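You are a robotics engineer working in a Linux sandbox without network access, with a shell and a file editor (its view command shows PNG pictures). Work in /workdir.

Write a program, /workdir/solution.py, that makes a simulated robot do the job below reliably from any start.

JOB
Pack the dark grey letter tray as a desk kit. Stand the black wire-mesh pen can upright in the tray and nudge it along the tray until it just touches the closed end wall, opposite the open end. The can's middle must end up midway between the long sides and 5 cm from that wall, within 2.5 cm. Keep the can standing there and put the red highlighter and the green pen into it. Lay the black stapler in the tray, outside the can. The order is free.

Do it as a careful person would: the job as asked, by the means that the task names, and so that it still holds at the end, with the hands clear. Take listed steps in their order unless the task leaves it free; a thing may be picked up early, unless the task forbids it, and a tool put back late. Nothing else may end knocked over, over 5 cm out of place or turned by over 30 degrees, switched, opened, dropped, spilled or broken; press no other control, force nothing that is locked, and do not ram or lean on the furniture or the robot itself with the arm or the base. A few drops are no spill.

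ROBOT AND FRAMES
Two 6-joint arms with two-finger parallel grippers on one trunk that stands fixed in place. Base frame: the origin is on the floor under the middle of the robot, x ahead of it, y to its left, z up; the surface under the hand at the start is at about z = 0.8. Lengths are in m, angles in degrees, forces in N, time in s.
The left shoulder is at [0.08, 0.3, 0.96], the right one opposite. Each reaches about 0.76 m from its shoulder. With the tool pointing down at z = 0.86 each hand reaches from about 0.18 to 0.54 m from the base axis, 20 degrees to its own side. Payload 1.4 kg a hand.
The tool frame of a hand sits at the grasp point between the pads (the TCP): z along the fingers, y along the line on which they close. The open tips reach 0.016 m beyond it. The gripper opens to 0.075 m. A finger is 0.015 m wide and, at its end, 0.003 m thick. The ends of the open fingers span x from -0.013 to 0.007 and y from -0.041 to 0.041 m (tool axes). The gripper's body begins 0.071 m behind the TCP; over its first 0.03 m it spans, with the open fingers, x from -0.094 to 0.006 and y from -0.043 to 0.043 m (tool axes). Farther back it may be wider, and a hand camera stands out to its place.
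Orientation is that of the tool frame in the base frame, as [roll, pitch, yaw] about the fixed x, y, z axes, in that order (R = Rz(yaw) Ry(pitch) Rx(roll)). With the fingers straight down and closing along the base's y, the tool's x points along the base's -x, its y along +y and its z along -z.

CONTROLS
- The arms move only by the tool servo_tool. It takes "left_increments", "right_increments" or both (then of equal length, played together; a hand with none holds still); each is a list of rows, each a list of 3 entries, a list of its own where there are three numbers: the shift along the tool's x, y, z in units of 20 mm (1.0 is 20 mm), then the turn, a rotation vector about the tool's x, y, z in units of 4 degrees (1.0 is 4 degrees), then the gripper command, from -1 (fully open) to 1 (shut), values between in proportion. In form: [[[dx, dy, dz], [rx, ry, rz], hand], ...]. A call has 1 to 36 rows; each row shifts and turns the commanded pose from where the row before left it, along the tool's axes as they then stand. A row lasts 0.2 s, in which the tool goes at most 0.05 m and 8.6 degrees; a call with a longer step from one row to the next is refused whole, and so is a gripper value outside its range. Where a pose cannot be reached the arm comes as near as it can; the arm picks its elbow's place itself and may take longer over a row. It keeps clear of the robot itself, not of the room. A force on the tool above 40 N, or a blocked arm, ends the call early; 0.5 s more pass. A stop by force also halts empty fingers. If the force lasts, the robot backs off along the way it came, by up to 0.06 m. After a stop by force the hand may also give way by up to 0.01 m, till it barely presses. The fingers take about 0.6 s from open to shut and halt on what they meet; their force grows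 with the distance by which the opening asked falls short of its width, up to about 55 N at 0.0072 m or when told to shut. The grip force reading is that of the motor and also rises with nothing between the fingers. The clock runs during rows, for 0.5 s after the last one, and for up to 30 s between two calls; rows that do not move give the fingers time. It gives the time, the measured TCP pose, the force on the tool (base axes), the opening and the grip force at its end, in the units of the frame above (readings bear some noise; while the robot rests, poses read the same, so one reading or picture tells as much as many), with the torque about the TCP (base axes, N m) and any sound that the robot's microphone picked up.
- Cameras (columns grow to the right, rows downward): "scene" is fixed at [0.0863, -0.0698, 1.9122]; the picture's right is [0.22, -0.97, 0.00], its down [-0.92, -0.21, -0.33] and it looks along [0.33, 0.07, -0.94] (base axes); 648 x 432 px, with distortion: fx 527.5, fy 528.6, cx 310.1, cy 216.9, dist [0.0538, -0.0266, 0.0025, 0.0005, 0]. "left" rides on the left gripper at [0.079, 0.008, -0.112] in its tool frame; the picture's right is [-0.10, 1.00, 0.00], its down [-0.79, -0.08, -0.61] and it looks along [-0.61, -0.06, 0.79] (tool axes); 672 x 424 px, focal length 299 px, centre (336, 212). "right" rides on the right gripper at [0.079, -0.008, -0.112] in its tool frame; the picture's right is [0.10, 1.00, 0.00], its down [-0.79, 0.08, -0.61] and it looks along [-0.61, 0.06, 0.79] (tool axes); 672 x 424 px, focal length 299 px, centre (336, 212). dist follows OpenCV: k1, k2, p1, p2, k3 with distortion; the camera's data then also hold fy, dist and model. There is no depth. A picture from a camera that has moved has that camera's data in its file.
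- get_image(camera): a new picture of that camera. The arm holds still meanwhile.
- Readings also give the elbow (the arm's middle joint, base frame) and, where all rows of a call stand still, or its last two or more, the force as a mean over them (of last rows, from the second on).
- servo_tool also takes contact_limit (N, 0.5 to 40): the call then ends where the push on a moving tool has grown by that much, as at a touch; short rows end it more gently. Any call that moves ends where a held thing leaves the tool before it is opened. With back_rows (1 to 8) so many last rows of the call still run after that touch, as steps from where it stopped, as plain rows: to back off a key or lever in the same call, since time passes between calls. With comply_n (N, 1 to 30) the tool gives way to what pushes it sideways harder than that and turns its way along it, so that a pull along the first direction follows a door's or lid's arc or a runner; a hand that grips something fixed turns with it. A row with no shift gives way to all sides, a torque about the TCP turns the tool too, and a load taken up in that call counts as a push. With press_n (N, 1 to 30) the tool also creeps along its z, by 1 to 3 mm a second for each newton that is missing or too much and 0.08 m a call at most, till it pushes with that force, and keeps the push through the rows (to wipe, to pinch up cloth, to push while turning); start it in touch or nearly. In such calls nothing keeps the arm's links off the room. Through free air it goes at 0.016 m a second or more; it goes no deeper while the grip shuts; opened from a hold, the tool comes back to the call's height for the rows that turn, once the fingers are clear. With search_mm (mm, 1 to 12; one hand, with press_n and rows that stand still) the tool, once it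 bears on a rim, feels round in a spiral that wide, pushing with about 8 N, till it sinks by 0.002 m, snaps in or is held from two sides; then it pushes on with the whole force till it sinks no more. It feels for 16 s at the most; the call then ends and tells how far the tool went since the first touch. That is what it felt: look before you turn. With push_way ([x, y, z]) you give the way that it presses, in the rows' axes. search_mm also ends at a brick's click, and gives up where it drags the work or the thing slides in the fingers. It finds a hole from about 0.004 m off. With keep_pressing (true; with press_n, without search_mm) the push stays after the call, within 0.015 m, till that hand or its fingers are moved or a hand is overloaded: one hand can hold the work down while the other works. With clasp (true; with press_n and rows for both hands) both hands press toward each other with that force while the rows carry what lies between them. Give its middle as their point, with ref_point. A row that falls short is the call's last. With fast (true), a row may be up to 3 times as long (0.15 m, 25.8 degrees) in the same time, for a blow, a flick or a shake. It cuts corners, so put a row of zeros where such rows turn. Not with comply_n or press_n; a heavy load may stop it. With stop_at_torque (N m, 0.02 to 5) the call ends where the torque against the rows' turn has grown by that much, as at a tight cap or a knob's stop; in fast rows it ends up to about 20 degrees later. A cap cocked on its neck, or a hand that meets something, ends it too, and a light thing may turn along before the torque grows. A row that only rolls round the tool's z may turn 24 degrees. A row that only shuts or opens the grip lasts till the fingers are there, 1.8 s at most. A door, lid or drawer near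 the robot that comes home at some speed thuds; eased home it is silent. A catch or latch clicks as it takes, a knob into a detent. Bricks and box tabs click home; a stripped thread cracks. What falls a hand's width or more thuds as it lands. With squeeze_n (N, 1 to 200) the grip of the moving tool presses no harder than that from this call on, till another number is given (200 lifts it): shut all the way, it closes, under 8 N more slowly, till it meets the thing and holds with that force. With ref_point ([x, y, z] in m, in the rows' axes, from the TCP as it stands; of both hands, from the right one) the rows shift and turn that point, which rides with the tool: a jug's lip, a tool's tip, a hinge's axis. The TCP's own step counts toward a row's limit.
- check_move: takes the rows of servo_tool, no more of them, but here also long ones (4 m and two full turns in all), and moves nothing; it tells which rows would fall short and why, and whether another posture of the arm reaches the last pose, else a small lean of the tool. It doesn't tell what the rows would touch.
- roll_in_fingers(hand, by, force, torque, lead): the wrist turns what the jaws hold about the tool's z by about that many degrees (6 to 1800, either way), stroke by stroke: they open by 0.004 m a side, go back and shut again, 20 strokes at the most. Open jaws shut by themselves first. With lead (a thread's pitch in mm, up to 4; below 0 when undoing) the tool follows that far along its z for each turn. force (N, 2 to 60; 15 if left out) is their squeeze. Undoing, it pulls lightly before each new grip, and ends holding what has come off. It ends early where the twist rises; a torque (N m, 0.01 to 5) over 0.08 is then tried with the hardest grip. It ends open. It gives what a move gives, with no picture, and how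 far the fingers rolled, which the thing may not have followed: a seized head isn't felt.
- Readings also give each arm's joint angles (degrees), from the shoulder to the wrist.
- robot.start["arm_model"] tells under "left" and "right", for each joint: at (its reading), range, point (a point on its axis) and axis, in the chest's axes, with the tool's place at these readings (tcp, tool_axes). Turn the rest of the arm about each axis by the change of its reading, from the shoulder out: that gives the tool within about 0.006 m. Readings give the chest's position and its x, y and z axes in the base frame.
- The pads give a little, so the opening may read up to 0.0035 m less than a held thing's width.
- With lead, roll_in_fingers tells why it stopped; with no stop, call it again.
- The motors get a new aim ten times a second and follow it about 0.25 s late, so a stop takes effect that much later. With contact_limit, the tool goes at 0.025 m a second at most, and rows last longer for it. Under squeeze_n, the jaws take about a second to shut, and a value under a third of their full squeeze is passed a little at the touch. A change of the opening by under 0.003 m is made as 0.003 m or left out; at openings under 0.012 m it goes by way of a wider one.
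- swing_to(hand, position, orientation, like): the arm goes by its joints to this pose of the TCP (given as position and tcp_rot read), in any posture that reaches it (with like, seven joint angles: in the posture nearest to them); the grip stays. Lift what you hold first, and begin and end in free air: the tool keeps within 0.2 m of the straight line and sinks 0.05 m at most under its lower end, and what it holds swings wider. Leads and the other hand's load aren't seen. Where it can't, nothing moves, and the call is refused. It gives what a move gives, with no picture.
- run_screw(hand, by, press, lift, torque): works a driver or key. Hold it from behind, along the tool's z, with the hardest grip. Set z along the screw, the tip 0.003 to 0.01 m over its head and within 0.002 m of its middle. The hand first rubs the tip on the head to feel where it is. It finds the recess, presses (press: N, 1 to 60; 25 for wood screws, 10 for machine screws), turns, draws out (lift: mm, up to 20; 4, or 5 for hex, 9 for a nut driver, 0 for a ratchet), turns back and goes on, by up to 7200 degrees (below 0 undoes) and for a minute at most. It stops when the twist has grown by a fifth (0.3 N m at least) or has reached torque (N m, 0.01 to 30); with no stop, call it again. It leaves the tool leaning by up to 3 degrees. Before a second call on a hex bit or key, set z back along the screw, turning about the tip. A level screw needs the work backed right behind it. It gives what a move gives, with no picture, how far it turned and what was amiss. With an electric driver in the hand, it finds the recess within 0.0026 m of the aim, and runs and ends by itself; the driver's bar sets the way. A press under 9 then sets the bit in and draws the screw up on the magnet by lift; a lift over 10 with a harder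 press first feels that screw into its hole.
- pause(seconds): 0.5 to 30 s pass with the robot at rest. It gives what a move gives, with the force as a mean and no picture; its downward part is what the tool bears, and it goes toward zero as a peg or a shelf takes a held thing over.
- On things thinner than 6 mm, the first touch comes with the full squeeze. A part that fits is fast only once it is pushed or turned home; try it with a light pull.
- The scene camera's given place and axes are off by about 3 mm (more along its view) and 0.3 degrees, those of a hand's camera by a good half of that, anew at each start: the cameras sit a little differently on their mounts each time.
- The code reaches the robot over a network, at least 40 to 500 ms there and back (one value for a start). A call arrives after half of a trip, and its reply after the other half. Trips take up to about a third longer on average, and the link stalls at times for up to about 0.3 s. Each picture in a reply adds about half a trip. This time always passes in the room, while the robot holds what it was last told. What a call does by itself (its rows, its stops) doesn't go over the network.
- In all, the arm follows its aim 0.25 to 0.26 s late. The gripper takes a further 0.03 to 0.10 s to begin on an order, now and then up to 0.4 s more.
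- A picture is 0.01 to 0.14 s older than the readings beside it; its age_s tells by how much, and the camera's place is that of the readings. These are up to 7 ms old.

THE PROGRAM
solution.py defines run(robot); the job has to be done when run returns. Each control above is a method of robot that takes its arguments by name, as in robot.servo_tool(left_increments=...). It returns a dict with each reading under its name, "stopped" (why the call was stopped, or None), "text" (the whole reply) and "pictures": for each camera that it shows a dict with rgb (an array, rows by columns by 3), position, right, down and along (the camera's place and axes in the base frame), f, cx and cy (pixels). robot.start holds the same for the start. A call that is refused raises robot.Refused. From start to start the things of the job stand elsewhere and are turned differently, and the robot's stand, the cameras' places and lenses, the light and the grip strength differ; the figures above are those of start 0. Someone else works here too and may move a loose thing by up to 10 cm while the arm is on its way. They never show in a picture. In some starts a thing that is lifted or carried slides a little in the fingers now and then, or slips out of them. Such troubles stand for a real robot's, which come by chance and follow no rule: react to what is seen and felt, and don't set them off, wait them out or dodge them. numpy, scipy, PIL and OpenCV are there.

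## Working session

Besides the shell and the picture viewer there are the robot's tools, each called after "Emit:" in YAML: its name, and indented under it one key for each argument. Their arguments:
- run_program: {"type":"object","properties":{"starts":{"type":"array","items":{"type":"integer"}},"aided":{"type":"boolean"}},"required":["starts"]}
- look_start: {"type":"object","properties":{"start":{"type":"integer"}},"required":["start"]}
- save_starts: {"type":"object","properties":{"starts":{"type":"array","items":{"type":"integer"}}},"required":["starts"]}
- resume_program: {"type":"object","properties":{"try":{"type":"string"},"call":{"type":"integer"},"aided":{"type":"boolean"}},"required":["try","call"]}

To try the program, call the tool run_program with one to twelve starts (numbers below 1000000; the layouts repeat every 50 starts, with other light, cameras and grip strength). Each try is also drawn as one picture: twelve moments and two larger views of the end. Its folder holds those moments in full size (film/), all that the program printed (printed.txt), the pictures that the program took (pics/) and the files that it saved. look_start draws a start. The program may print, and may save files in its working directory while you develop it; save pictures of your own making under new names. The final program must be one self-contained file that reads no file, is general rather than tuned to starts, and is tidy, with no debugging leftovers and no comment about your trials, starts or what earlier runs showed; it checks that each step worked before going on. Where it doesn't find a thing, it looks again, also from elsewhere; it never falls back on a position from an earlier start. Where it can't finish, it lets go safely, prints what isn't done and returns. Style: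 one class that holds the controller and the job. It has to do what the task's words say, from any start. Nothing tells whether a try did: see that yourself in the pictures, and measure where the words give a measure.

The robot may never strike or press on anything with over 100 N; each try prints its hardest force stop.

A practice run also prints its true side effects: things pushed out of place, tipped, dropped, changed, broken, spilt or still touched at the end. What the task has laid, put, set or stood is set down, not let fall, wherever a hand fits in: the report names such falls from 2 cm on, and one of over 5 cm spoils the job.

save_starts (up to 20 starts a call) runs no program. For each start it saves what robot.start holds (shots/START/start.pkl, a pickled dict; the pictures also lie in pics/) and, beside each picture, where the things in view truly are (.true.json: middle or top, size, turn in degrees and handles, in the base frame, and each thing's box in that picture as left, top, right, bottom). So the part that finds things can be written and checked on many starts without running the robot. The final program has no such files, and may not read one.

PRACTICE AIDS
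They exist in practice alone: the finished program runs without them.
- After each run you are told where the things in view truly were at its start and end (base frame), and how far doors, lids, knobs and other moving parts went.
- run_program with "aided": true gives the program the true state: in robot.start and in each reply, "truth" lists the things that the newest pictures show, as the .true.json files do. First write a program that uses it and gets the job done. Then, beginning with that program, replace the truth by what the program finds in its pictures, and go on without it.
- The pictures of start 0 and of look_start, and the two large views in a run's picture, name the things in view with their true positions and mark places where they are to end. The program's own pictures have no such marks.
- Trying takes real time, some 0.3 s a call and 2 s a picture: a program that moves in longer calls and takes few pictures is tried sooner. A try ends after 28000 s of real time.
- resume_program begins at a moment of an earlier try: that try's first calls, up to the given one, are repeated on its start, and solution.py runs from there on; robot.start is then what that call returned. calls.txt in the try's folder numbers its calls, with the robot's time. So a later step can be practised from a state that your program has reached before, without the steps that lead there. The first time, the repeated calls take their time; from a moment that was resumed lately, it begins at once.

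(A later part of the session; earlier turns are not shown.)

```bash
cd /workdir && cat src/c_vision.py
```

```text
    # ------------------------------------------------------------------ pictures

    @staticmethod
    def tray_probes():
        length, width = TRAY_OUTSIDE - 0.001
        walls = [(x, side * width, -side, 0) for side in (-1, 1) for x in np.linspace(-0.15, 0.15, 12)]
        walls += [(length, y, 0, 1) for y in np.linspace(-0.105, 0.105, 10)]
        walls += [(-length, y, 0, -1) for y in (-0.108, 0.108)]
        sides = [([[x, y, TRAY_HEIGHT], point], [a, b, 0], 0.05, DARK) for x, y, a, b in walls
                 for point in ([x, y, TRAY_HEIGHT], [x - 0.006 * b, y + 0.006 * a, 0])]
        lip = [([[0.006 - length, y, 0], [0.005 - length, y, 0.02]], [0, -1, 0], 0.05, DARK)
               for y in np.linspace(-0.075, 0.075, 18)]
        return sides + lip

    @staticmethod
    def can_probes():
        probes = []
        for x, y, _ in circle(1, 0, 24):
            rim = [[r * x, r * y, z] for r in (0.037, CAN_RADIUS) for z in (0.092, CAN_HEIGHT)]
            base = [[r * x, r * y, z] for r in (-CAN_RADIUS, CAN_RADIUS) for z in (0, 0.007)]
            probes += [(rim, [-y, x, 0], 0.002, BLACK), (rim, [y, -x, 0], 0.002, BLACK)]
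            probes += [(base, [-y, x, 0], 0.02, BLACK)]
        return probes

    @staticmethod
    def stapler_probes():
        probes = []
        for x in np.linspace(-0.06, 0.06, 12):
            top, half = 0.0578 - 0.125 * x - 1.36 * x ** 2, 0.018 - 0.36 * x ** 2
            cut = ((0.0195, 0.002), (half, top - 0.011), (half - 0.0025, top - 0.007), (0.004, top))
            section = [[x, side * y, z] for side in (-1, 1) for y, z in cut]
            probes += [(section, [way, 0, 0], 0.019, BLACK) for way in (-1, 1)]
        for way, cut in ((-1, ((0.0755, 0.002), (0.07, 0.047), (0.0646, 0.055))),
                         (1, ((0.075, 0.002), (0.073, 0.032), (0.067, 0.042)))):
            probes += [(np.resize([[way * x, y, z] for x, z in cut], (8, 3)), [0, way, 0], 0.03, BLACK)
                       for y in (-0.008, -0.003, 0.003, 0.008)]
        return probes

    def make_outlines(self):
        """Each thing's outline as probes: a cross-section, the edge's direction, the thickness behind it, a colour."""
        def section(x, radius, height):
            return circle(radius, x, 20)[:, [2, 0, 1]] + [0, 0, height]

        def rod(first, last, count, radius, colour):
            return [(section(x, radius, radius), [way, 0, 0], radius, colour)
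                    for x in np.linspace(first, last, count) for way in (-1, 1)]

        def ends(first, last, radius, height, colour):
            return [(section(x, radius, height), [0, way, 0], 0.02, colour) for x, way in ((first, -1), (last, 1))] * 3

        probes = dict(tray=self.tray_probes(), can=self.can_probes(), stapler=self.stapler_probes())
        probes['highlighter'] = (rod(-0.046, 0.01, 9, 0.0078, RED) + rod(0.023, 0.054, 5, 0.0083, RED)
                                 + ends(-0.054, 0.06, 0.0056, 0.008, RED) + ends(0.018, 0.0145, 0, 0.015, RED))
        probes['pen'] = (rod(-0.052, -0.019, 6, 0.0045, GREEN) + rod(-0.006, 0.018, 5, 0.0048, GREEN)
                         + rod(0.029, 0.05, 4, 0.005, BLACK) + ends(-0.06, 0.022, 0.0035, 0.005, GREEN))
        return {name: Record(**dict(zip(('points', 'along', 'depth', 'colour'), map(np.array, zip(*rows)))))
                for name, rows in probes.items()}

    def white(self, camera):
        """The colour that the pale table top has in a camera."""
        rgb = self.robot.start['pictures'][camera]['rgb'].reshape(-1, 3).astype(np.float32)
        pale = rgb[np.ptp(rgb, axis=1) <= 0.2 * rgb.mean(1)]
        return np.median(pale[pale.mean(1) >= np.percentile(pale.mean(1), 60)], 0)

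    @staticmethod
    def undistort(picture):
        """The picture as an ideal camera with square pixels would take it."""
        rgb = picture['rgb'].astype(np.float32)
        if 'dist' not in picture:
            return rgb
        lens, ideal = [np.array([[picture['f'], 0, picture['cx']], [0, fy, picture['cy']], [0, 0, 1]])
                       for fy in (picture.get('fy', picture['f']), picture['f'])]
        maps = cv2.initUndistortRectifyMap(lens, np.array(picture['dist'], float), None, ideal, rgb.shape[1::-1],
                                           cv2.CV_32FC1)
        return cv2.remap(rgb, *maps, cv2.INTER_CUBIC, borderMode=cv2.BORDER_REPLICATE).clip(0, 255)

    def look(self, arm=None):
        """A view from the scene camera or from a hand: its true pose, a map per colour and what the robot hides."""
        camera = arm.name if arm else 'scene'
        picture = self.robot.get_image(camera=camera)['pictures'][camera]
        rgb = cv2.GaussianBlur(self.undistort(picture), (0, 0), 0.6) / self.white(camera)
        red, green, blue = np.moveaxis(rgb + 0.03, 2, 0)
        given = shift(picture['position'] + (arm.bias if arm else np.zeros(3)))
        given[:3, :3] = np.transpose([picture['right'], picture['down'], picture['along']])
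        light = np.minimum(rgb.mean(2), 0.8) + 0.03
        bluish = np.clip((cv2.GaussianBlur(2 * blue / (red + green), (0, 0), 0.8) - 1.025) / 0.07, 0, 1)
        maps = [light, light + (0.83 - light) * bluish, np.minimum(np.maximum(green, blue) / red, 0.95),
                np.minimum(np.maximum(red, blue) / green, 0.97) ** 2]
        view = Record(close=bool(arm), focal=picture['f'], centre=np.array([picture['cx'], picture['cy']]), pose=given,
                      maps=np.array(maps, np.float32), blurred={})
        if arm:
            view.angles, view.mount = self.measure(arm) - arm.offset, inv(self.read_tool(arm)) @ given
            view.pose = self.camera_pose(arm, view, np.zeros(8))
        view.hidden = self.robot_mask(view)
        return view

    def camera_pose(self, arm, view, changes):
        """Where the hand camera stood for a view, with changes to the arm's offset and bias."""
        tool = self.forward(arm, view.angles + arm.offset + changes[..., :6])
        return pose(changes[..., 6], changes[..., 7]) @ tool @ view.mount

    @staticmethod
    def project(view, points, camera=None):
        """Pixels of points; those behind the camera land far outside the picture."""
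        points = np.asarray(points, float)
        local = apply(inv(view.pose if camera is None else camera), points.reshape(-1, 3)).reshape(points.shape)
        return local[..., :2] / np.maximum(local[..., 2:], 1e-3) * view.focal + view.centre

    def paint(self, view, mask, centres, radius):
        """Marks the hull of some balls in a mask."""
        around = circle(radius, 0, 8) @ view.pose[:3, :3].T
        centres = centres[apply(inv(view.pose), centres)[:, 2] > 0.02]
        if len(centres):
            pixels = self.project(view, centres[:, None] + around).reshape(-1, 2)
            cv2.fillConvexPoly(mask, cv2.convexHull(pixels.clip(-9000, 9000).astype(np.int32)), 1)

    def robot_mask(self, view):
        mask = np.zeros(view.maps.shape[1:], np.uint8)
        for arm in self.arms:
            angles = self.measure(arm)
            tool = self.forward(arm, angles)
            own = norm(spot(view.pose) - spot(tool)) < 0.16
            parts = self.arm_parts(arm, angles)[:1 if own else None]
            fingers = apply(tool, self.finger_points(self.reading[arm.name + '_opening'], 8))
            for centres, radius in parts + [(finger, 0) for finger in np.split(fingers, 2)]:
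                self.paint(view, mask, centres, radius + (0.004 if own else 0.012))
            if arm.load:
                centres, radius = self.balls(arm.load.name)
                self.paint(view, mask, apply(tool @ inv(arm.load.grasp), centres), radius + 0.006)
        return mask

    # ------------------------------------------------------------------ finding things

    @staticmethod
    def trace(view, outline, frames, cameras=None):
        """For things at the frames: each probe's pixel, its outward normal, its depth and its outermost point."""
        local = (inv(view.pose if cameras is None else cameras) @ frames).astype(np.float32)
        points = apply(local, outline.points.reshape(-1, 3).astype(np.float32)).reshape((-1,) + outline.points.shape)
        depth = np.maximum(points[..., 2], 0.01)
        x, y = points[..., 0] / depth, points[..., 1] / depth
        along = outline.along.astype(np.float32) @ np.swapaxes(local[:, :3, :3], 1, 2)
        normal = np.stack([y[..., 0] * along[..., 2] - along[..., 1], along[..., 0] - x[..., 0] * along[..., 2]], -1)
        normal /= norm(normal, axis=-1, keepdims=True) + 1e-6
        outermost = (x * normal[..., :1] + y * normal[..., 1:]).argmax(-1)[..., None]
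        pixels = np.concatenate([np.take_along_axis(axis, outermost, -1) for axis in (x, y)], -1)
        chosen = outline.points[np.arange(x.shape[1]), outermost[..., 0]]
        return pixels * view.focal + view.centre, normal, depth[..., 0], chosen

    @staticmethod
    def sample(view, pixels, colour, blur=0):
        """Map values at pixels; not a number where the robot hides them or the picture ends."""
        if blur not in view.blurred:
            maps = np.array([cv2.GaussianBlur(layer, (0, 0), blur) if blur else layer for layer in view.maps])
            maps[:, view.hidden > 0] = maps[:, 0] = maps[:, -1] = np.nan
            view.blurred[blur] = maps.reshape(-1, maps.shape[2])
        rows = view.maps.shape[1]
        x, y = pixels[..., 0].clip(-9, 9000), pixels[..., 1].clip(0, rows - 1) + colour * rows
        return cv2.remap(view.blurred[blur], np.float32(x), np.float32(y), cv2.INTER_LINEAR, borderValue=np.nan)

    def screened(self, eye, name, points):
        """Which points of a thing the tray's walls or the can hide from a camera at `eye`."""
        line = eye - points
        hidden = np.zeros(line.shape[:-1], bool)
        resting = self.resting()

        def up_to(height):
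            return line * np.clip((TABLE + height - points[..., 2:]) / np.maximum(line[..., 2:], 1e-3), 0, 1)

        if name != 'tray' and 'tray' in resting:
            start, end = [apply(inv(resting['tray']), points + way)[..., :2] for way in (0, up_to(TRAY_HEIGHT))]
            inside = (np.abs(start) < TRAY_OUTSIDE).all(-1)
            hidden = (inside != (np.abs(end) < TRAY_OUTSIDE).all(-1)) & ~(inside & (end[..., 0] < -TRAY_OUTSIDE[0]))
        if name != 'can' and 'can' in resting and upright(resting['can']):
            middle, way = (spot(resting['can']) - points)[..., :2], up_to(CAN_HEIGHT)[..., :2]
            share = np.clip((middle * way).sum(-1) / ((way * way).sum(-1) + 1e-9), 0, 1)
            crossing = norm(middle - share[..., None] * way, axis=-1) < CAN_RADIUS
            hidden |= crossing & (points[..., 2] < TABLE + CAN_HEIGHT)
        return hidden

    def match(self, view, name, frames, gap, cameras=None):
        """How well an outline fits at each frame (0 to 1), looking `gap` pixels to both sides, and the share seen."""
        outline = self.outlines[name]
        pixels, normal, depth, points = self.trace(view, outline, frames, cameras)
        blur = round(gap / 3, 1) if gap > 2 else 0
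        inward = np.minimum(gap, outline.depth * view.focal / depth)[..., None]
        outer = self.sample(view, pixels + gap * normal, outline.colour, blur)
        inner = self.sample(view, pixels - inward * normal, outline.colour, blur)
        contrast = np.clip(1.5 * (outer - inner) / np.maximum(outer, inner), -0.3, 1)
        seen = np.isfinite(contrast) & ~self.screened(spot(view.pose), name, apply(frames, points))
        return np.where(seen, contrast, 0.2).mean(1), seen.mean(1)

    def judge(self, view, name, frame, gap):
        """A fit: its frame, how well all of the outline and the part in view fit, and whether that will do."""
        (whole,), (seen,) = self.match(view, name, frame[None], gap)
        score = (whole - 0.2 * (1 - seen)) / max(seen, 0.01)
        return Record(frame=frame, whole=whole, score=score, seen=seen, sure=score > LOOKS[name].sure and seen > 0.12)

    def climb(self, score, spread, gaps, count=120, rounds=5):
        """Maximises score(changes, gap) over changes of about `spread`, from coarse gaps to fine ones."""
        best, scatter = np.zeros(len(spread)), np.diag(np.square(spread))
        for gap in np.repeat(gaps, rounds):
            tries = self.random.multivariate_normal(best, scatter, count, method='eigh')
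            tries[0] = best
            elite = tries[np.argsort(-score(tries, gap))[:count // 6]]
            scatter = 0.3 * scatter + 0.7 * (elite - best).T @ (elite - best) / len(elite)
            best = np.average(elite, 0, np.arange(len(elite), 0, -1))
        return best

    def refine(self, view, name, frame, reach, turn, pull=0.002):
        """The best fit within about `reach` and `turn` of a frame."""
        scale = view.focal / norm(spot(frame) - spot(view.pose))
        fine = max(1.5, 0.0015 * scale)
        spread = np.array([reach, reach, 1e-6, 1e-6 if name == 'can' and upright(frame) else turn])

        def score(changes, gap):
            return self.match(view, name, displaced(frame, changes), gap)[0] - pull * ((changes / spread) ** 2).sum(1)

        best = self.climb(score, spread, np.geomspace(max(fine, 0.9 * reach * scale), fine, 3))
        return self.judge(view, name, displaced(frame, best), fine)

    def search(self, view, name, middle=WORKPLACE, reach=0.5, fallen=False):
        """The best few fits of a thing around a place. A wide search skips the places that lack its colour."""
        look = FALLEN_CAN if fallen else LOOKS[name]
        steps = np.arange(-reach, reach, look.step)
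        cells = lattice(middle[0] + steps, middle[1] + steps, TABLE)
        cells[..., 2] += TRAY_FLOOR * (name != 'tray') * self.in_tray(cells)
        value = self.sample(view, self.project(view, cells + [0, 0, look.height]), look.colour)
        kernel = cv2.getStructuringElement(cv2.MORPH_ELLIPSE, (2 * int(look.core / look.step) + 1,) * 2)
        likely = cv2.filter2D((value < look.level).astype(np.float32), -1, kernel / kernel.sum()) > look.fill
        cells = cells[(likely | (reach <= NEAR)) & (cells[..., 0] > 0.18)]
        if not len(cells):
            return []
        index, yaw = grid(np.arange(len(cells)), np.arange(0., 360, look.turn))
        frames = pose(*cells[index].T, yaw) @ (LYING if fallen else np.eye(4))
        gap = max(2, 0.9 * look.step * view.focal / norm(spot(frames).mean(0) - spot(view.pose)))
        parts = np.array_split(frames, len(frames) // 2000 + 1)
        score = np.concatenate([self.match(view, name, part, gap)[0] for part in parts])
        fits = []
        while len(fits) < 5 and score.max() > -1:
            best = frames[score.argmax()]
            fits.append(self.refine(view, name, best, look.step, look.turn / 2, 0))
            for seen in (best, fits[-1].frame):
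                alike = (frames[:, :3, :3] * seen[:3, :3]).sum((1, 2)) > 2.6
                score[alike & (norm(spot(frames) - spot(seen), axis=1) < 0.03)] = -1
        return sorted(fits, key=lambda fit: -fit.whole)

    def find_in_can(self, view, name):
        """The fit of a pen that stands in the can, scored by the share of its coloured part that shows, or None."""
        length, width, _ = SIZES[name]
        radius = (CAN_BORE - width / 2) * self.random.uniform(0, 1, (2, 4000)) ** 0.3
        turn = self.random.uniform(0, 2 * np.pi, (2, 4000))
        foot, rim = np.stack([radius * np.cos(turn), radius * np.sin(turn), 0 * turn + [[CAN_FLOOR], [CAN_HEIGHT]]], -1)
        axis = (rim - foot) / norm(rim - foot, axis=1, keepdims=True)
        along = axis * self.random.choice([-1, 1], (4000, 1))
        frames = (self.things['can'] @ shift(foot + length / 2 * axis)
                  @ pose(yaw=bearing(along), pitch=-np.degrees(np.arcsin(along[:, 2]))) @ pose(z=-width / 2))
        points = np.linspace([-0.055, 0, width / 2], [0.055 if name == 'highlighter' else 0.02, 0, width / 2], 20)
        value = self.sample(view, self.project(view, apply(frames, points)), LOOKS[name].colour)
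        score = np.clip(np.nan_to_num(LOOKS[name].level + 0.15 - value) / 0.25, 0, 1).mean(1)
        return Record(frame=frames[score.argmax()], score=score.max()) if score.max() > 0.3 else None

    def face_mouth(self, view, fit):
        """The fit of a fallen can, turned end for end if a close view shows the solid bottom at the other end."""
        turned = self.refine(view, 'can', fit.frame @ inv(LYING) @ pose(yaw=180) @ LYING, 0.003, 2)
        disc = np.vstack([circle(radius, 0, 12) for radius in (0.012, 0.02, 0.028)])
        bottom, mouth = self.sample(view, self.project(view, apply(np.array([fit.frame, turned.frame]), disc)), BLACK)
        darker = np.nan_to_num(mouth - bottom).mean()
        return fit if fit.score + darker > turned.score else turned

    def find_resting(self, view, name, middle, reach, wrong):
        """The best fit of a thing on the table or in the tray, the more like its last pose the better, or None."""
        known = self.things.get(name)
        origin, leash = (WORKPLACE, LOOKS[name].leash) if known is None else (ground(name, known), 0.12)

        def away(fit, place):
            return norm((ground(name, fit.frame) - place)[:2])

        def bonus(fit):
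            alike = 1 if known is None else fit.frame[:3, 0] @ known[:3, 0]
            hidden = fit.seen < (0.3 if upright(fit.frame) else 0.6)
            if hidden or name == 'tray' and alike < 0.5 or any(away(fit, place) < 0.02 for place in wrong):
                return -1
            stayed = (away(fit, origin) < 0.01) * (0.04 + 0.06 * (alike > 0.98))
            return stayed - 1.5 * max(away(fit, origin) - leash, 0) - 0.08 * (not upright(fit.frame))

        def worth(fit):
            shaded = name in PENS and self.in_tray(spot(fit.frame))
            return min(fit.score + 0.08 * shaded, fit.whole + 0.15) + bonus(fit)

        fits = self.search(view, name, middle, reach)
        if known is not None:
            fits += self.search(view, name, origin, NEAR) + [self.refine(view, name, known, 0.005, 3)]
        settled = [worth(fit) for fit in fits if known is None or away(fit, origin) < 0.01]
        may_have_fallen = name == 'can' and (self.tries['can'] or self.tries['search', 'can'] > 1)
        if may_have_fallen and max(settled, default=0) < LOOKS[name].found + 0.1 * (known is not None):
            fits += self.search(view, name, middle, min(reach, 0.35), fallen=True)
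        fits = [fit for fit in fits if worth(fit) > LOOKS[name].found]
        best = max(fits, key=(lambda fit: fit.whole + bonus(fit)) if name in PENS else worth, default=None)
        if best and view.close and name == 'can' and not upright(best.frame):
            return self.face_mouth(view, best)
        return best

    def locate(self, view, name, middle=WORKPLACE, reach=0.5, wrong=()):
        """Looks for a thing in a view, except at the `wrong` places, and notes where it is. Returns its success."""
        inside = None
        if name in SIZES and 'can' in self.done:
            inside = self.find_in_can(view, name) if view.close and name in PENS else None
            view = Record(**{**vars(view), 'blurred': {}, 'hidden': view.hidden.copy()})
            top = circle(0.06, 0.135, 12) if name in PENS else circle(CAN_RADIUS, CAN_HEIGHT, 12)
            self.paint(view, view.hidden, apply(self.things['can'], np.vstack([circle(CAN_RADIUS, 0, 12), top])), 0.004)
        fit = self.find_resting(view, name, middle, reach, wrong) or inside
        if not fit:
            return False
        if name == 'tray':
            for other, frame in self.things.items():
                if other != name and self.in_tray(spot(frame)):
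                    self.things[other] = fit.frame @ inv(self.things[name]) @ frame
        self.things[name] = fit.frame
        if fit is inside:
            self.done.add(name)
        elif name in PENS:
            self.done.discard(name)
        return True

    def map_clutter(self, view):
        """Notes how far each table cell is from anything dark or coloured that is not one of the job's things."""
        ours = np.zeros_like(view.hidden)
        for name, frame in self.things.items():
            centres, radius = (TRAY_CORNERS, 0) if name == 'tray' else self.balls(name)
            self.paint(view, ours, apply(frame, centres), radius + 0.012)
        cells = lattice(np.arange(120) / 100, np.arange(-70, 70) / 100, TABLE + 0.01)
        pixels = self.project(view, cells)
        dark, red, green = [self.sample(view, pixels, colour) for colour in (DARK, RED, GREEN)]
        other = ~((dark > 0.5) & (red > 0.8) & (green > 0.75)) & (cells[..., 0] > self.front - 0.03)
        other &= cv2.remap(ours, *np.moveaxis(pixels, -1, 0).astype(np.float32), cv2.INTER_NEAREST) == 0
        other = cv2.morphologyEx(other.astype(np.uint8), cv2.MORPH_OPEN, np.ones((2, 2), np.uint8))
        self.clutter = cv2.distanceTransform(1 - other, cv2.DIST_L2, 5) / 100

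    def from_clutter(self, points):
        """The level distance of points from the clutter."""
        cell = np.clip(np.round(points[..., :2] * 100).astype(int) + [0, 70], 0, np.subtract(self.clutter.shape, 1))
        return self.clutter[cell[..., 0], cell[..., 1]] - 0.005

    # ------------------------------------------------------------------ hand cameras

    def landmarks(self, name):
        """Some points on a thing's outline."""
        return apply(self.things[name], self.outlines[name].points[::4, 1])

    def viewpoint(self, arm, name, points, near=None):
        """A free posture, close to `near`, with a good view of a thing's points and of some of the tray."""
        view, middle = self.look(arm), np.mean(points, 0)
        leash = 40
        if near is None:
            near, leash = np.array([bearing(middle - arm.root), 25, 70, 45, 0, 0]), 150
        spread = np.outer(self.random.choice([0.25, 0.5, 1, 2], 8000), [8, 14, 18, 22, 14, 20])
        angles = np.vstack([near, self.random.normal(near, spread)]).clip(LOWEST, HIGHEST)
        tools = self.forward(arm, angles)
        cameras = tools @ view.mount
        view.hidden = cv2.dilate(np.pad(view.hidden[1:-1, 1:-1], 1, constant_values=1), np.ones((31, 31)))

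        def share(name, points):
            local = apply(inv(cameras), points)
            pixels = local[..., :2] / np.maximum(local[..., 2:], 1e-3) * view.focal + view.centre
            seen = np.isfinite(self.sample(view, pixels, DARK))
            return (seen & ~self.screened(spot(cameras)[:, None], name, points)).mean(1)

        shown, line = share(name, points), spot(cameras) - middle
        distance = norm(line, axis=1)
        steepness = line[:, 2] / distance
        cost = norm((angles - near) * POSTURE_WEIGHTS, axis=1) / leash + distance / 0.3
        cost += 4 * np.maximum(0.55 - steepness, 0) - steepness - 4 * shown
        if 'tray' in self.things:
            cost -= 2.5 * np.minimum(share('tray', self.landmarks('tray')), 0.4)
            if name == 'can' and name in self.done:
                cost -= 1.2 * share('tray', apply(self.things['tray'], CLOSED_END))
        if name == 'can' and name in self.things and not upright(self.things[name]):
            cost -= 3 * np.minimum(np.abs(line @ self.things[name][:3, 2]) / distance, 0.6)
        if arm.load and arm.load.name not in PENS:
            cost += 3 * norm(tools[:, 2, :3] - tools[0, 2, :3], axis=1)
        high = spot(tools)[:, 2] > min(spot(tools[0])[2] - 0.001, TABLE + 0.14)
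        good = np.flatnonzero(high & (self.leeway(arm, tools) > 2) & (shown > 0.1))
        good = good[np.argsort(cost[good])[:1000]]
        gap = self.clearance(arm, angles[good])
        if not np.any(gap > 0.02):
            raise RuntimeError('the %s hand has no place to look from' % arm.name)
        return angles[good[np.argmin(cost[good] + 40 * np.maximum(0.04 - gap, 0) + 100 * (gap <= 0.02))]]

    def show(self, arm, name, near=None):
        """Shows a thing to the hand camera and sights it. Returns the view."""
        self.travel(arm, self.viewpoint(arm, name, self.landmarks(name), near))
        return self.sight(arm, name)

    def find_edges(self, view, name, frame):
        """The outline's points that lie near a clear edge, their normals and where along these the edge is."""
        outline = self.outlines[name]
        pixels, normal, _, points = [part[0] for part in self.trace(view, outline, frame[None])]
        steps = np.arange(-5, 5.1, 0.5)
        profile = self.sample(view, pixels[:, None] + steps[:, None] * normal[:, None], outline.colour[:, None])
        rise = profile[:, 4:] - profile[:, :-4]
        good = np.isfinite(rise).all(1) & (np.nan_to_num(rise).max(1) > 0.1)
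        good &= ~self.screened(spot(view.pose), name, apply(frame, points))
        weight = np.maximum(rise[good] - 0.6 * rise[good].max(1, keepdims=True), 0)
        return points[good], normal[good], (pixels * normal).sum(1)[good] + weight @ steps[2:-2] / weight.sum(1)

    def misses(self, view, edges, frame, camera=None):
        """How far a thing at a frame misses the edges found, with far misses counting less."""
        points, normal, found = edges
        miss = (self.project(view, apply(frame, points), camera) * normal).sum(1) - found
        return miss / (1 + (miss / 2) ** 2) ** 0.35 / 2.5

    def sight(self, arm, target, alone=False):
        """Corrects the arm's offsets and the things' places by a hand's view. Returns the view with each thing's fit.

        The offsets drift with the posture, so the doubt about them grows on the way from one sighting to the next.
        """
        view = self.look(arm)
        away = 0 if arm.sighted is None else norm((view.angles - arm.sighted) * POSTURE_WEIGHTS)
        root = np.linalg.cholesky(arm.doubt + np.diag(OFFSET_DRIFT ** 2) * min(0.1 + away / 50, 2))
        frames = {name: frame for name, frame in self.resting().items()
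                  if (name == target or not alone) and self.match(view, name, frame[None], 2)[1] > 0.1}

        def camera(scaled):
            return self.camera_pose(arm, view, scaled @ root.T)

        def score(scaled, gap):
            cameras = camera(scaled)
            return sum(self.match(view, name, frame[None], gap, cameras)[0] * (1 if name in (target, 'tray') else 0.4)
                       for name, frame in frames.items()) - 0.004 * (scaled ** 2).sum(1)

        tries = np.array([self.climb(score, np.full(8, size), gaps, 200, 5)
                          for size, gaps in ((1.5, (24, 12, 6, 3)), (1, (16, 8, 4, 2.5)), (0.7, (8, 5, 3, 2.5)))])
        scaled = tries[score(tries, 3).argmax()]
        view.pose = camera(scaled)
        view.fits = {name: self.refine(view, name, frame, 0.002, 1, 0.01) for name, frame in frames.items()}
        edges = {name: self.find_edges(view, name, fit.frame) for name, fit in view.fits.items() if fit.sure}
        if sum(len(points) for points, _, _ in edges.values()) < 12:
            view.pose = camera(np.zeros(8))
            return view

        def places(values):
            return {name: displaced(frames[name], change * [0.002, 0.002, 0.0007, 0.3 if name == 'tray' else 1.5])
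                    for name, change in zip(edges, values[8:].reshape(-1, 4))}

        def errors(values):
            eye = camera(values[:8])
            return np.concatenate([values] + [self.misses(view, edges[name], frame, eye)
                                              for name, frame in places(values).items()])

        best = least_squares(errors, np.r_[scaled, np.zeros(4 * len(edges))], max_nfev=20)
        for name, frame in places(best.x).items():
            self.things[name] = pose(z=frames[name][2, 3] - frame[2, 3]) @ frame
        view.pose = camera(best.x[:8])
        turns, step = np.split(np.r_[root @ best.x[:8], 0], [6])
        arm.offset, arm.angles = arm.offset + turns, arm.angles + turns
        arm.bias, arm.root, arm.aim = arm.bias + step, arm.root + step, shift(step) @ arm.aim
        arm.doubt, arm.sighted = root @ inv(best.jac.T @ best.jac)[:8, :8] @ root.T, view.angles
        return view

    def sight_load(self, arm):
        """Raises if the load is gone. Returns how far it has moved in the fingers, which only a can shows clearly."""
        load = arm.load
        if self.reading[arm.name + '_opening'] < load.hold.span[0]:
            raise RuntimeError('the %s is not in the fingers' % load.name)
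        if load.hold is not HOLDS['can']:
            return 0
        arm.load = None
        view = self.look(arm)
        arm.load = load
        tool = self.forward(arm, self.measure(arm))

        def frames(scaled):
            return tool @ pose(*(scaled * [0.004, 0.001, 0.003, 2, 7, 4]).T) @ inv(load.planned)

        def score(scaled, gap):
            return self.match(view, 'can', frames(scaled), gap)[0] - 0.004 * (scaled ** 2).sum(1)

        tries = np.array([self.climb(score, np.ones(6), gaps, 200) for gaps in ((30, 14, 7, 4), (14, 8, 5, 4))])
        scaled = tries[score(tries, 4).argmax()]
        fit, believed = self.judge(view, 'can', frames(scaled), 4), tool @ inv(load.grasp)
        if not fit.sure:
            raise RuntimeError('the can is not in the fingers')
        if fit.score < self.judge(view, 'can', believed, 4).score + 0.06:
            return 0
        edges = self.find_edges(view, 'can', fit.frame)
        best = least_squares(lambda values: np.r_[values, 5 * self.misses(view, edges, frames(values))], scaled)
        load.grasp = inv(frames(best.x)) @ tool
        return norm(np.subtract(*apply(np.array([frames(best.x), believed]), self.balls('can')[0])), axis=1).max()

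    def resting(self):
        """The things that rest on the table or on the tray's floor."""
        away = [arm.load.name for arm in self.arms if arm.load] + [name for name in PENS if name in self.done]
        return {name: frame for name, frame in self.things.items() if name not in away}
```

```bash
cd /workdir && cat src/d_job.py
```

```text
    # ------------------------------------------------------------------ grasps and places

    @staticmethod
    def grasps(key):
        """The tool poses of a hold in the thing's frame, and what each costs."""
        name, tip = HOLDS[key].thing, DOWN @ pose(z=-FINGERTIP)
        if key == 'can':
            tilt, side = grid(np.arange(0, 73, 4.), [-1, 1])
            depth = np.interp(tilt, [0, 25, 45, 65, 72], [0.022, 0.025, 0.025, 0.018, 0.014])
            ahead = np.interp(tilt, [0, 25, 45, 65, 72], [-0.01, 0, 0.013, 0.024, 0.027])
            cost = ((tilt - 25) / 35) ** 2
            return pose(ahead, side * 0.037, CAN_HEIGHT - depth, pitch=-tilt) @ tip, cost
        if key == 'flank':
            heading, lean = grid([0, 180], np.arange(-20, 51, 10.))
            height = CAN_RADIUS + 0.014 + 0.006 * np.abs(np.sin(np.radians(lean)))
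            return inv(LYING) @ pose(x=-0.006, yaw=heading) @ pose(z=height, pitch=-lean) @ tip, 3.5 + (lean / 30) ** 2
        length, width, _ = SIZES[name]
        if name == 'stapler':
            heading, along, lean = grid([0, 180], [-0.04, -0.026, -0.012, 0, 0.015, 0.03],
                                        [-20, -10, 0, 10, 20, 30, 38, 44, 49, 53, 57])
            height = np.interp(lean, [30, 53], [0.026, 0.034])
            cost = ((along - 0.004) / 0.03) ** 2 + (lean / 55) ** 2
            return pose(yaw=heading) @ pose(along, 0, height, pitch=-lean) @ tip, cost
        end = length / 2 - (0.023 if name == 'pen' else 0.018)
        alongs, sideways = ([end, 0], 14) if key == name else (np.linspace(-end, end, 7), 28)
        heading, along, lean, aside = grid([0, 180], alongs, [-24, -16, -8, 0, 12, 24, 36, 46],
                                           np.arange(-sideways, sideways + 1, 7))
        sine = np.abs(np.sin(np.radians([aside, lean])))
        depth = width / 2 - (width / 2 + 0.003) * sine[0] - 0.005 * sine[1]
        cost = (aside / (500 * width + 6)) ** 2 * (1 if key == name else 0.5) + (lean / 50) ** 2 + (key != name)
        return pose(z=width / 2, yaw=heading, roll=aside) @ pose(along, 0, -depth, pitch=-lean) @ tip, cost

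    def rate_stands(self, arm, hold, frames, grasps, held):
        """Cost [grasp, frame] of taking or setting down a thing at the frames, the tool poses and the ways out."""
        name, level = hold.thing, upright(frames @ inv(hold.rest))
        tools = frames @ pose(yaw=hold.spins)[:, None, None] @ grasps[:, None]
        ways = hold.lift * np.where(level[:, None], [0, 0, 1], 0.6 * frames[:, :3, 2] + [0, 0, 0.2])
        ways, cost = np.broadcast_to(ways, spot(tools).shape), 0
        if hold is HOLDS['flank']:
            ways, cost = -hold.lift * tools[..., :3, 2], (np.reshape(hold.spins, (-1, 1, 1)) / 26) ** 2
        width, touch = hold.release if held else hold.opening, ('table', 'floor', 'gear', name)
        cost = cost + self.rate(arm, tools, width, touch, name if held else None, grasps[:, None], ways)
        if not level.all():
            cost += self.rate(arm, tools, width, (name,)) / 4 + self.rate(arm, shift(ways) @ tools, width, (name,)) / 4
        best = (cost.argmin(0), *np.indices(cost.shape[1:]))
        return cost[best], tools[best], ways[best]

    def free_side(self, arm):
        """Where in the can a pen goes: away from the other pen or, if it is the first, away from the hand."""
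        can, sides = spot(self.things['can']), circle(0.011, 0, 24)
        pens = (apply(self.things[name], self.balls(name)[0]) for name in PENS if name in self.done)
        taken = next(pens, arm.root[None])
        return sides[norm((can + sides[:, None] - taken)[..., :2], axis=-1).min(1).argmax()]

    def rate_insertions(self, arm, name, grasps, count):
        """Cost [grasp, try] of holding a pen in the can with its tip on the bottom, the tool poses and the ways out.

        The tip passes the rim close to the middle, a little on the hand's side, as a pen droops away from the hand.
        """
        length, width, _ = SIZES[name]
        can = spot(self.things['can'])
        heading = bearing(can - arm.root)
        ends = apply(inv(grasps), [[-length / 2, 0, width / 2], [length / 2, 0, width / 2]])
        tip = ends[np.arange(len(ends)), ends[..., 0].argmax(1)]
        down = (2 * tip - ends.sum(1)) / length
        hanging = pose(pitch=-np.degrees(np.arctan2(down[:, 0], down[:, 2]))) @ DOWN @ shift(-(tip - 0.045 * down))
        turn, pitch, roll = np.random.default_rng(1).normal(0, [20, 10, 6], (count, 3)).T
        frames = pose(*(can + self.free_side(arm) + [0, 0, CAN_FLOOR + 0.049]), heading + turn, pitch, roll)
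        ways = spot(pose(*can, heading) @ pose(-0.004, 0, CAN_HEIGHT)) - spot(frames @ pose(z=-0.045))
        ways = np.broadcast_to(0.115 * ways / norm(ways, axis=1, keepdims=True), (len(grasps), count, 3))
        tools = frames @ hanging[:, None]
        cost = self.rate(arm, tools, HOLDS[name].release, ('pens', 'floor', 'table'), way=ways)
        return cost + (pitch ** 2 + roll ** 2) / 18 ** 2, tools, ways

    def rate_can_goals(self, arm, grasps):
        """Rates standing the can in the tray; it may lean a little at first, as it settles by itself."""
        places, costs = self.can_stands
        index, lean = grid(np.arange(len(places)), [0, -4, 4, -8, -12])
        middles = apply(self.things['tray'], places)[index]
        height = CAN_RADIUS * np.abs(np.sin(np.radians(lean)))
        frames = shift(middles) @ pose(z=height, yaw=bearing(middles - arm.root), pitch=lean)
        cost, tools, ways = self.rate_stands(arm, HOLDS['can'], frames, grasps, True)
        return cost + costs[index] + (lean / 7) ** 2, tools, ways

    def rate_stapler_goals(self, arm, grasps, count):
        """Rates laying the stapler in the tray, narrowing in on the best spots, which the arm keeps for next time.

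        A spot is x, y and turn in the tray, a lean, and a little height that the stapler has left to settle by itself.
        Room at its ends counts most, as the hand camera sees least how far along it is held.
        """
        centres, radius = self.balls('stapler')
        high = np.array([0.13, 0.085, 180, 12, 0.01])
        spots = np.vstack([arm.spots, self.random.uniform(-high, high, (12 * count, 5)) * [1, 1, 1, 0.5, 1]])
        rounds = []
        for spread in (0.3, 0.15, 0.08, 0.04, 0):
            x, y, yaw, lean, hover = spots.T
            height = np.maximum(hover, 0) + SIZES['stapler'][0] / 2 * np.abs(np.sin(np.radians(lean)))
            frames = self.things['tray'] @ pose(x, y, TRAY_FLOOR + height, yaw, lean)
            settled = self.things['tray'] @ pose(x, y, TRAY_FLOOR, yaw)
            gap, room = [self.distance(apply(settled, points), ('table', 'floor', 'stapler')).min(1) - radius
                         for points in (centres, centres * [1.25, 1, 1])]
            free = self.in_tray(apply(settled, centres)).all(1) & (gap > 0.008) & (height < 0.018)
            keep = np.flatnonzero(free)[:count + len(arm.spots)]
            cost, tools, ways = self.rate_stands(arm, HOLDS['stapler'], frames[keep], grasps, True)
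            cost += (1.5 * np.maximum(1 - room / 0.035, 0) ** 2 + (height / 0.009) ** 2)[keep]
            rounds.append((cost, tools, ways, spots[None, keep]))
            cost, tools, ways, (spots,) = [np.concatenate(part, 1) for part in zip(*rounds)]
            best = spots[np.argsort(cost.min(0))[:8]]
            rated, spots = spots, self.random.normal(np.tile(best, (count, 1)), spread * high * [1, 1, 0.5, 3, 4])
        arm.spots = rated[np.unique(cost.argmin(1)[cost.min(1) < UNFIT])]
        return cost, tools, ways

    def rate_goals(self, arm, name, grasps):
        """Cost [grasp, try] of bringing a thing to where the job wants it, the tool poses and the ways out."""
        count = 40 if len(grasps) > 1 else 300
        if name in PENS:
            return self.rate_insertions(arm, name, grasps, count)
        return self.rate_can_goals(arm, grasps) if name == 'can' else self.rate_stapler_goals(arm, grasps, 2 * count)

    def free_stands(self, hold, count):
        """Frames on bare table, among the job's things, where a thing can wait for a new grasp."""
        x, y, yaw = self.random.uniform([self.front, -0.25, 0], [0.62, 0.3, 360], (40 * count, 3)).T
        frames = pose(x, y, TABLE, yaw) @ hold.rest
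        centres, radius = self.balls(hold.thing)
        points = apply(frames, centres)
        gap = self.distance(points, ('table', hold.thing)).min(1) - radius
        good = (gap > 0.03) & (points[..., 0].min(1) > self.front) & (self.from_clutter(points).min(1) > radius + 0.03)
        good &= frames[:, 0, 2] < 0.3
        reach = np.max([norm((spot(frames) - arm.root)[:, :2], axis=1) for arm in self.arms], 0)
        order = np.argsort(reach + self.random.uniform(0, 0.12, len(reach)))
        return frames[order[good[order]][:count]]

    def plan(self, name, direct=True):
        """The arm and the hold to take a thing, the grasps with their further costs, and a place to wait if needed."""
        place, (grasps, own) = self.things[name][None], self.grasps(name)
        if name == 'can':
            self.can_stands = self.rate_can_stands()
        goals = [own + self.rate_goals(arm, name, grasps)[0].min(1, initial=np.inf) for arm in self.arms]
        plans = [Record(cost=np.inf)]

        def offer(arm, hold, grasps, further, stands=None):
            cost = (self.rate_stands(arm, hold, place, grasps, False)[0] + further).min(0)
            plans.append(Record(cost=cost.min(), arm=arm, hold=hold, grasps=grasps, further=further[:, cost.argmin()],
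                                stands=stands if stands is None else stands[[cost.argmin()]]))

        if direct:
            for arm, goal in zip(self.arms, goals):
                offer(arm, HOLDS[name], grasps, goal[:, None])
        keys = [key for key, hold in HOLDS.items() if hold.thing == name and not (key == 'flank' and upright(place[0]))]
        for key, enough in zip(keys, (3, 4.5)):
            hold, stands = HOLDS[key], self.free_stands(HOLDS[key], 30 if name == 'can' else 250)
            if len(stands) and min(plan.cost for plan in plans) > enough:
                second = np.min([goal[:, None] + self.rate_stands(arm, HOLDS[name], stands, grasps, False)[0]
                                 for arm, goal in zip(self.arms, goals)], (0, 1))
                firsts, costs = self.grasps(key)
                for arm in self.arms:
                    best = np.argsort(costs + self.rate_stands(arm, hold, place, firsts, False)[0][:, 0])[:80]
                    rates = self.rate_stands(arm, hold, stands, firsts[best], False)[0]
                    offer(arm, hold, firsts[best], costs[best, None] + rates + second + 1.5, stands)
        return min(plans, key=lambda plan: plan.cost)

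    # ------------------------------------------------------------------ steps

    def doubted(self, name):
        """Whether a hand has missed a thing at the place where it is believed to be."""
        return any(name == other and norm(spot(self.things[name]) - place) < 0.012 for other, place in self.doubts)

    def confirm(self, arm, view, name):
        """Raises if a hand's view shows that a thing has gone. A place that has been doubted and checked is trusted."""
        fit = view.fits.get(name)
        if fit and fit.seen > 0.25 and fit.score < 0.15 and not self.doubted(name):
            arm.doubt = arm.doubt + np.diag(OFFSET_SPREAD ** 2) / 4
            self.doubts.append((name, spot(self.things[name])))
            raise RuntimeError('the %s hand does not see the %s where it was' % (arm.name, name))

    def approach(self, arm, name, tool, way):
        """Goes to the free end of the way to a tool pose at a thing, making sure that nothing has been moved.

        Returns a function that gives the run of poses down to the thing, wherever that is then believed to be.
        """
        tie = inv(self.things[name]) @ tool

        def run():
            return self.way_out(arm, self.things[name] @ tie, way)[::-1]

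        self.confirm(arm, self.show(arm, name, self.inverse(arm, run()[0])), name)
        self.travel(arm, self.inverse(arm, run()[0]))
        view = self.look()
        for other, frame in self.resting().items():
            fit, before = self.refine(view, other, frame, 0.004, 2), self.fits.get(other)
            if before and before.score > LOOKS[other].found and fit.seen > 0.6 and fit.score < 0.5 * before.score:
                raise RuntimeError('the %s is no longer where it was' % other)
        return run

    def short_of(self, arm, poses):
        """How far the hand stands short of the last of some poses, along the way that they take or in height."""
        way, miss = spot(np.array([poses[0], self.forward(arm, self.measure(arm))])) - spot(poses[-1])
        return max(miss @ way / norm(way), miss[2])

    def land(self, arm, poses, press):
        """Follows the last part of a run to `press` beyond its end. Returns how far the hand ends short of the end."""
        way = spot(poses[-1]) - spot(poses[-2])
        self.slide(arm, poses[10:14], 0.008)
        self.slide(arm, shift(np.linspace(0, press * way / norm(way), 3)) @ poses[13:], 0.006, press > 0)
        return self.short_of(arm, poses[12:])

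    def descend(self, arm, name, run, press):
        """Follows a run down, sighting the thing on the way, and lands. Returns how far the hand ends short."""
        for leg, pace, limit in ((slice(0, 7), 0.012, 0.015), (slice(6, 11), 0.008, 0.025)):
            self.slide(arm, run()[leg], pace)
            if name:
                if self.short_of(arm, run()[leg]) > limit:
                    raise RuntimeError('the %s hand met something on its way down' % arm.name)
                self.confirm(arm, self.sight(arm, name), name)
        return self.land(arm, run(), press)

    def pinch(self, arm, name, run):
        """Comes down on a lying pen till the fingertips feel the table, and shuts them. Returns the opening."""
        short, poses = self.descend(arm, name, run, 0.006), run()
        if 0.005 < short < 0.022:
            # The table came early, so the pen lies nearer to the hand camera than it looked.
            line = poses[-1, :3, :3] @ HAND_CAMERA
            poses = shift(line * short / line[2]) @ poses
            self.slide(arm, poses[:9:-1])
            short = self.land(arm, poses, 0.006)
        if short > 0.014:
            raise RuntimeError('the fingers met something on the way to the ' + name)
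        opening = self.jaws(arm, 0, squeeze_n=HOLDS[name].squeeze)
        for lift in (0.001, 0.004):
            # A fingertip that has caught on an edge comes free when it no longer presses down.
            if opening > HOLDS[name].span[1]:
                eased = pose(z=short + lift) @ poses[-1]
                self.slide(arm, np.array([self.forward(arm, arm.angles), eased]), 0.004, True)
                opening = self.jaws(arm, 0)
        return opening

    def pick(self, name, plan):
        """Takes a thing and lifts it."""
        arm, hold = plan.arm, plan.hold
        cost, tools, ways = self.rate_stands(arm, hold, self.things[name][None], plan.grasps, False)
        best = np.argmin(cost[:, 0] + plan.further)
        self.jaws(arm, hold.opening)
        run = self.approach(arm, name, tools[best, 0], ways[best, 0])
        if name in PENS:
            opening = self.pinch(arm, name, run)
        elif self.descend(arm, name, run, 0.01 * (hold is HOLDS['flank'])) < 0.014:
            opening = self.jaws(arm, 0, squeeze_n=hold.squeeze)
        else:
            raise RuntimeError('the fingers met something on the way to the ' + name)
        if not hold.span[0] < opening < hold.span[1]:
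            self.jaws(arm, hold.opening)
            raise RuntimeError('the fingers missed the ' + name)
        grasp = plan.grasps[best]
        arm.load = Record(name=name, hold=hold, grasp=grasp, planned=grasp, origin=self.things[name])
        self.withdraw(arm, [0, 0, hold.lift])
        self.sight_load(arm)

    def unload(self, arm):
        """Notes that the load has left the fingers where it is now."""
        load, arm.load = arm.load, None
        frame = self.forward(arm, self.measure(arm)) @ inv(load.grasp)
        middle = apply(frame, self.balls(load.name)[0]).mean(0)
        height = TABLE + TRAY_FLOOR * self.in_tray(middle[None])[0]
        heading = bearing(frame[:3, :3] @ load.hold.rest[0, :3])
        self.things[load.name] = pose(*middle[:2], height, heading) @ load.hold.rest

    def choose_place(self, arm, stands, limit=1.5 * UNFIT):
        """The tool pose that sets the load down at its goal, or on the best of the stands, and the way out from it."""
        name, grasp = arm.load.name, arm.load.grasp[None]
        if stands is None:
            cost, tools, ways = self.rate_goals(arm, name, grasp)
        else:
            cost, tools, ways = self.rate_stands(arm, arm.load.hold, stands, grasp, True)
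        if cost.min(initial=np.inf) > limit:
            raise RuntimeError('found no way to set the %s down' % name)
        best = np.argmin(cost[0] + norm(self.inverse(arm, tools[0]) - arm.angles, axis=1) / 200)
        return tools[0, best], ways[0, best]

    def put(self, arm, stands):
        """Sets the load down at its goal, or on one of the stands, choosing anew if it has slid in the fingers."""
        anchor = 'can' if stands is None and arm.load.name in PENS else 'tray'
        for _ in range(3):
            tool, way = self.choose_place(arm, stands)
            run = self.approach(arm, anchor, tool, way)
            if self.sight_load(arm) < 0.008:
                break
        self.descend(arm, anchor, run, 0.004 if anchor == 'can' else 0.006)
        self.release(arm, way)

    def set_down(self, arm, stands):
        """Sets the load straight down on one of the stands, without relying on the hand camera."""
        tool, way = self.choose_place(arm, stands, 5 * UNFIT)
        run = self.way_out(arm, tool, way)[::-1]
        self.travel(arm, self.inverse(arm, run[0]))
        self.descend(arm, None, lambda: run, 0.008)
        self.release(arm, way)

    def set_aside(self, arm):
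        """Puts the load back where and as it was taken, or on bare table."""
        self.rise(arm)
        arm.load.grasp = arm.load.planned
        view = self.look()
        for name, frame in self.resting().items():
            if name == 'tray' or not self.in_tray(spot(frame)):
                self.locate(view, name)
        self.set_down(arm, np.concatenate([[arm.load.origin], self.free_stands(arm.load.hold, 100)]))

    def release(self, arm, way):
        """Opens the fingers and draws them off the load."""
        opening = arm.load.hold.release
        self.unload(arm)
        self.jaws(arm, opening)
        self.withdraw(arm, way)

    def move(self, name):
        """Carries a thing to its goal, or to a place from where that can be done."""
        plan = self.plan(name)
        if plan.cost > UNFIT and name in PENS and 'stapler' in self.done and self.in_tray(spot(self.things[name])):
            # The stapler makes room for a pen that has fallen into the tray, and is laid back last.
            clearing = self.plan('stapler', direct=False)
            if clearing.cost < plan.cost:
                name, plan = 'stapler', clearing
                self.steps.sort(key=lambda step: step == 'stapler')
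        if plan.cost > 1.5 * UNFIT:
            raise RuntimeError('found no way to move the ' + name)
        if name == 'can':
            self.unseen_gap = 0
        self.pick(name, plan)
        if plan.hold is HOLDS['flank']:
            self.set_down(plan.arm, plan.stands)
        else:
            self.put(plan.arm, plan.stands)
        if plan.stands is None:
            self.done.add(name)

    @staticmethod
    def contacts(points, lateral, top):
        """Where along x the middle of a can at y = `lateral` stands when each point meets it; -1 if it never does."""
        ahead, aside, up = np.moveaxis(points, -1, 0)
        chord = CAN_RADIUS ** 2 - (aside - lateral) ** 2
        return np.where((chord > 0) & (up < top), ahead + np.sqrt(np.abs(chord)), -1)

    def rate_pushers(self, arm, frame, length, settings):
        """Costs and poses of hands behind the can, in a frame under the can with x along the push.

        Each row of `settings` holds tilt, swing, roll, opening and height of the tips. A good hand meets
        the can at two places, which keeps it on course even if the height is a little off, and meets it squarely.
        """
        tilt, swing, roll, width, height = settings.T
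        heading = bearing(spot(frame) - arm.root) - bearing(frame[:3, 0]) - swing / 3
        tools = pose(0, 0, height, heading, -tilt, swing) @ DOWN @ pose(z=-FINGERTIP, yaw=roll)
        cost = np.full(len(tools), np.inf)
        near = np.flatnonzero(self.leeway(arm, frame @ pose(x=-0.035) @ tools) > -8)
        fingers = apply(tools[near], self.finger_points(width[near], 20)).astype(np.float32)
        laterals = np.arange(-0.032, 0.033, 0.002, np.float32)
        curves = np.array([[self.contacts(fingers, lateral, CAN_HEIGHT + error).max(1) for lateral in laterals]
                           for error in (-0.004, 0.004)])
        guides = (np.minimum(curves[:, :-8], curves[:, 8:]) - curves[:, 4:-4]).min(0)
        best, each = guides.argmax(0) + 4, np.arange(len(near))
        guide, lateral, (short, tall) = guides.max(0), laterals[best], curves[:, best, each]
        level = fingers[each, self.contacts(fingers, lateral[:, None], CAN_HEIGHT).argmax(1), 2]
        ramp = (tall - short) / 0.008
        good = (guide > 0.0005) & (guide < 0.008) & (ramp < 2.2) & (np.abs(short) < 0.1)
        tools[near] = pose(-(short + tall) / 2, -lateral) @ tools[near]
        near = near[good]
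        cost[near] = (0.6 * ramp ** 2 + (level / 0.09) ** 2 + 1.5 * np.maximum(1 - guide / 0.003, 0) ** 2)[good]
        cost[near] += self.rate(arm, frame @ pose(x=-RUN_UP) @ tools[near], width[near], ('can', 'pens', 'table')) / 2
        cost[near] += self.rate(arm, frame @ pose(x=length) @ tools[near], width[near], ('can', 'pens', 'table'))
        return cost, tools

    def push_end(self, aside):
        return spot(self.things['tray'] @ pose(CAN_AT_WALL + OVERSHOOT, aside, TRAY_FLOOR))

    def plan_push(self, start, aside=0):
        """The best hand to push a can from `start` to the closed end, `aside` of its middle, with pose and opening."""
        end = self.push_end(aside)
        frame, length = pose(*start[:2], end[2], bearing(end - start)), norm((end - start)[:2])
        low, high = np.array([[0, -55, -112, 0.025, 0.03], [85, 55, 112, 0.06, CAN_HEIGHT - 0.008]])
        believed, self.things['can'] = self.things['can'], frame
        options = []
        for arm in self.arms:
            settings = self.random.uniform(low, high, (4000, 5))
            for spread in (0.1, 0.05, 0.025, 0):
                cost, tools = self.rate_pushers(arm, frame, length, settings)
                best = np.argsort(cost)[:12]
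                options.append(Record(cost=cost[best[0]] + (aside / 0.008) ** 2, arm=arm, tool=frame @ tools[best[0]],
                                      width=settings[best[0], 3], way=frame[:3, 0], aside=aside))
                settings = self.random.normal(np.tile(settings[best], (30, 1)), spread * (high - low)).clip(low, high)
        self.things['can'] = believed
        return min(options, key=lambda option: option.cost)

    def rate_can_stands(self):
        """Places in the tray from which the can may be nudged home, and the cost of each nudge."""
        places, costs = [], []
        for slant, length in ((0, 0.068), (0, 0.05), (30, 0.068), (-30, 0.068), (52, 0.072), (-52, 0.072)):
            places.append(spot(pose(CAN_AT_WALL, 0, TRAY_FLOOR, slant) @ pose(-length)))
            push = self.plan_push(apply(self.things['tray'], places[-1])[0])
            costs.append(min(push.cost, UNFIT) + (slant / 35) ** 2 + 0.5 * (length < 0.06))
        return np.array(places), np.array(costs) - min(costs)

    def shortfall(self, push):
        """How far the hand, as it truly stands, leaves the can short of the end of a push."""
        tool = inv(pose(*self.push_end(push.aside), bearing(push.way))) @ self.forward(push.arm, self.measure(push.arm))
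        return -self.contacts(apply(tool, self.finger_points(push.width, 20)), 0, CAN_HEIGHT).max()

    def can_is_home(self):
        """Whether the can stands midway between the long sides and at the closed end, as far as the view tells."""
        x, y, _ = spot(inv(self.things['tray']) @ self.things['can'])
        return x > CAN_AT_WALL - self.unseen_gap and abs(y) < 0.014 + self.unseen_gap / 3

    def nudge(self):
        """Pushes the standing can along the tray until it meets the closed end, or stands it anew for that."""
        start = spot(self.things['can'])
        x, y, _ = spot(inv(self.things['tray']) @ self.things['can'])
        asides = np.r_[0, -0.008, 0.008, y + (CAN_AT_WALL + OVERSHOOT - x) * np.array([-1.4, -0.6, 0, 0.6, 1.4])]
        push = min((self.plan_push(start, aside) for aside in asides if abs(aside) < 0.016), key=lambda push: push.cost)
        self.unseen_gap = min(self.unseen_gap + TOUCH, 5 * TOUCH)
        if push.cost > 4 and self.can_is_home():
            self.done.add('nudge')
        elif push.cost < UNFIT:
            self.push_can(push, start)
            self.done.add('nudge')
        else:
            self.move('can')

    def push_can(self, push, start):
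        """Lowers the fingers behind the can, slides it home and draws off."""
        arm, lift = push.arm, [0, 0, TABLE + CAN_HEIGHT + 0.06 - spot(push.tool)[2]]
        self.jaws(arm, push.width)
        run = self.approach(arm, 'can', shift(-RUN_UP * push.way) @ push.tool, lift)
        if self.descend(arm, 'can', run, 0) > 0.014:
            raise RuntimeError('the fingers met something beside the can')
        way = max((self.push_end(push.aside) - [start, spot(self.things['can'])]) * [1, 1, 0], key=norm)
        poses = shift(np.linspace(0, way + RUN_UP * push.way, 16)) @ run()[-1]
        self.slide(arm, poses[:4], 0.005)
        self.slide(arm, poses[3:12], 0.005)
        self.slide(arm, poses[11:], 0.003, True)
        short = self.shortfall(push) - OVERSHOOT
        if 0.001 < short < 0.015:
            self.slide(arm, shift(np.linspace(0, (short + 0.002) * push.way, 4)) @ poses[-1], 0.003, True)
        self.things['can'] = self.things['tray'] @ pose(CAN_AT_WALL, push.aside, TRAY_FLOOR)
        self.withdraw(arm, -0.012 * push.way)
        self.withdraw(arm, lift)
```

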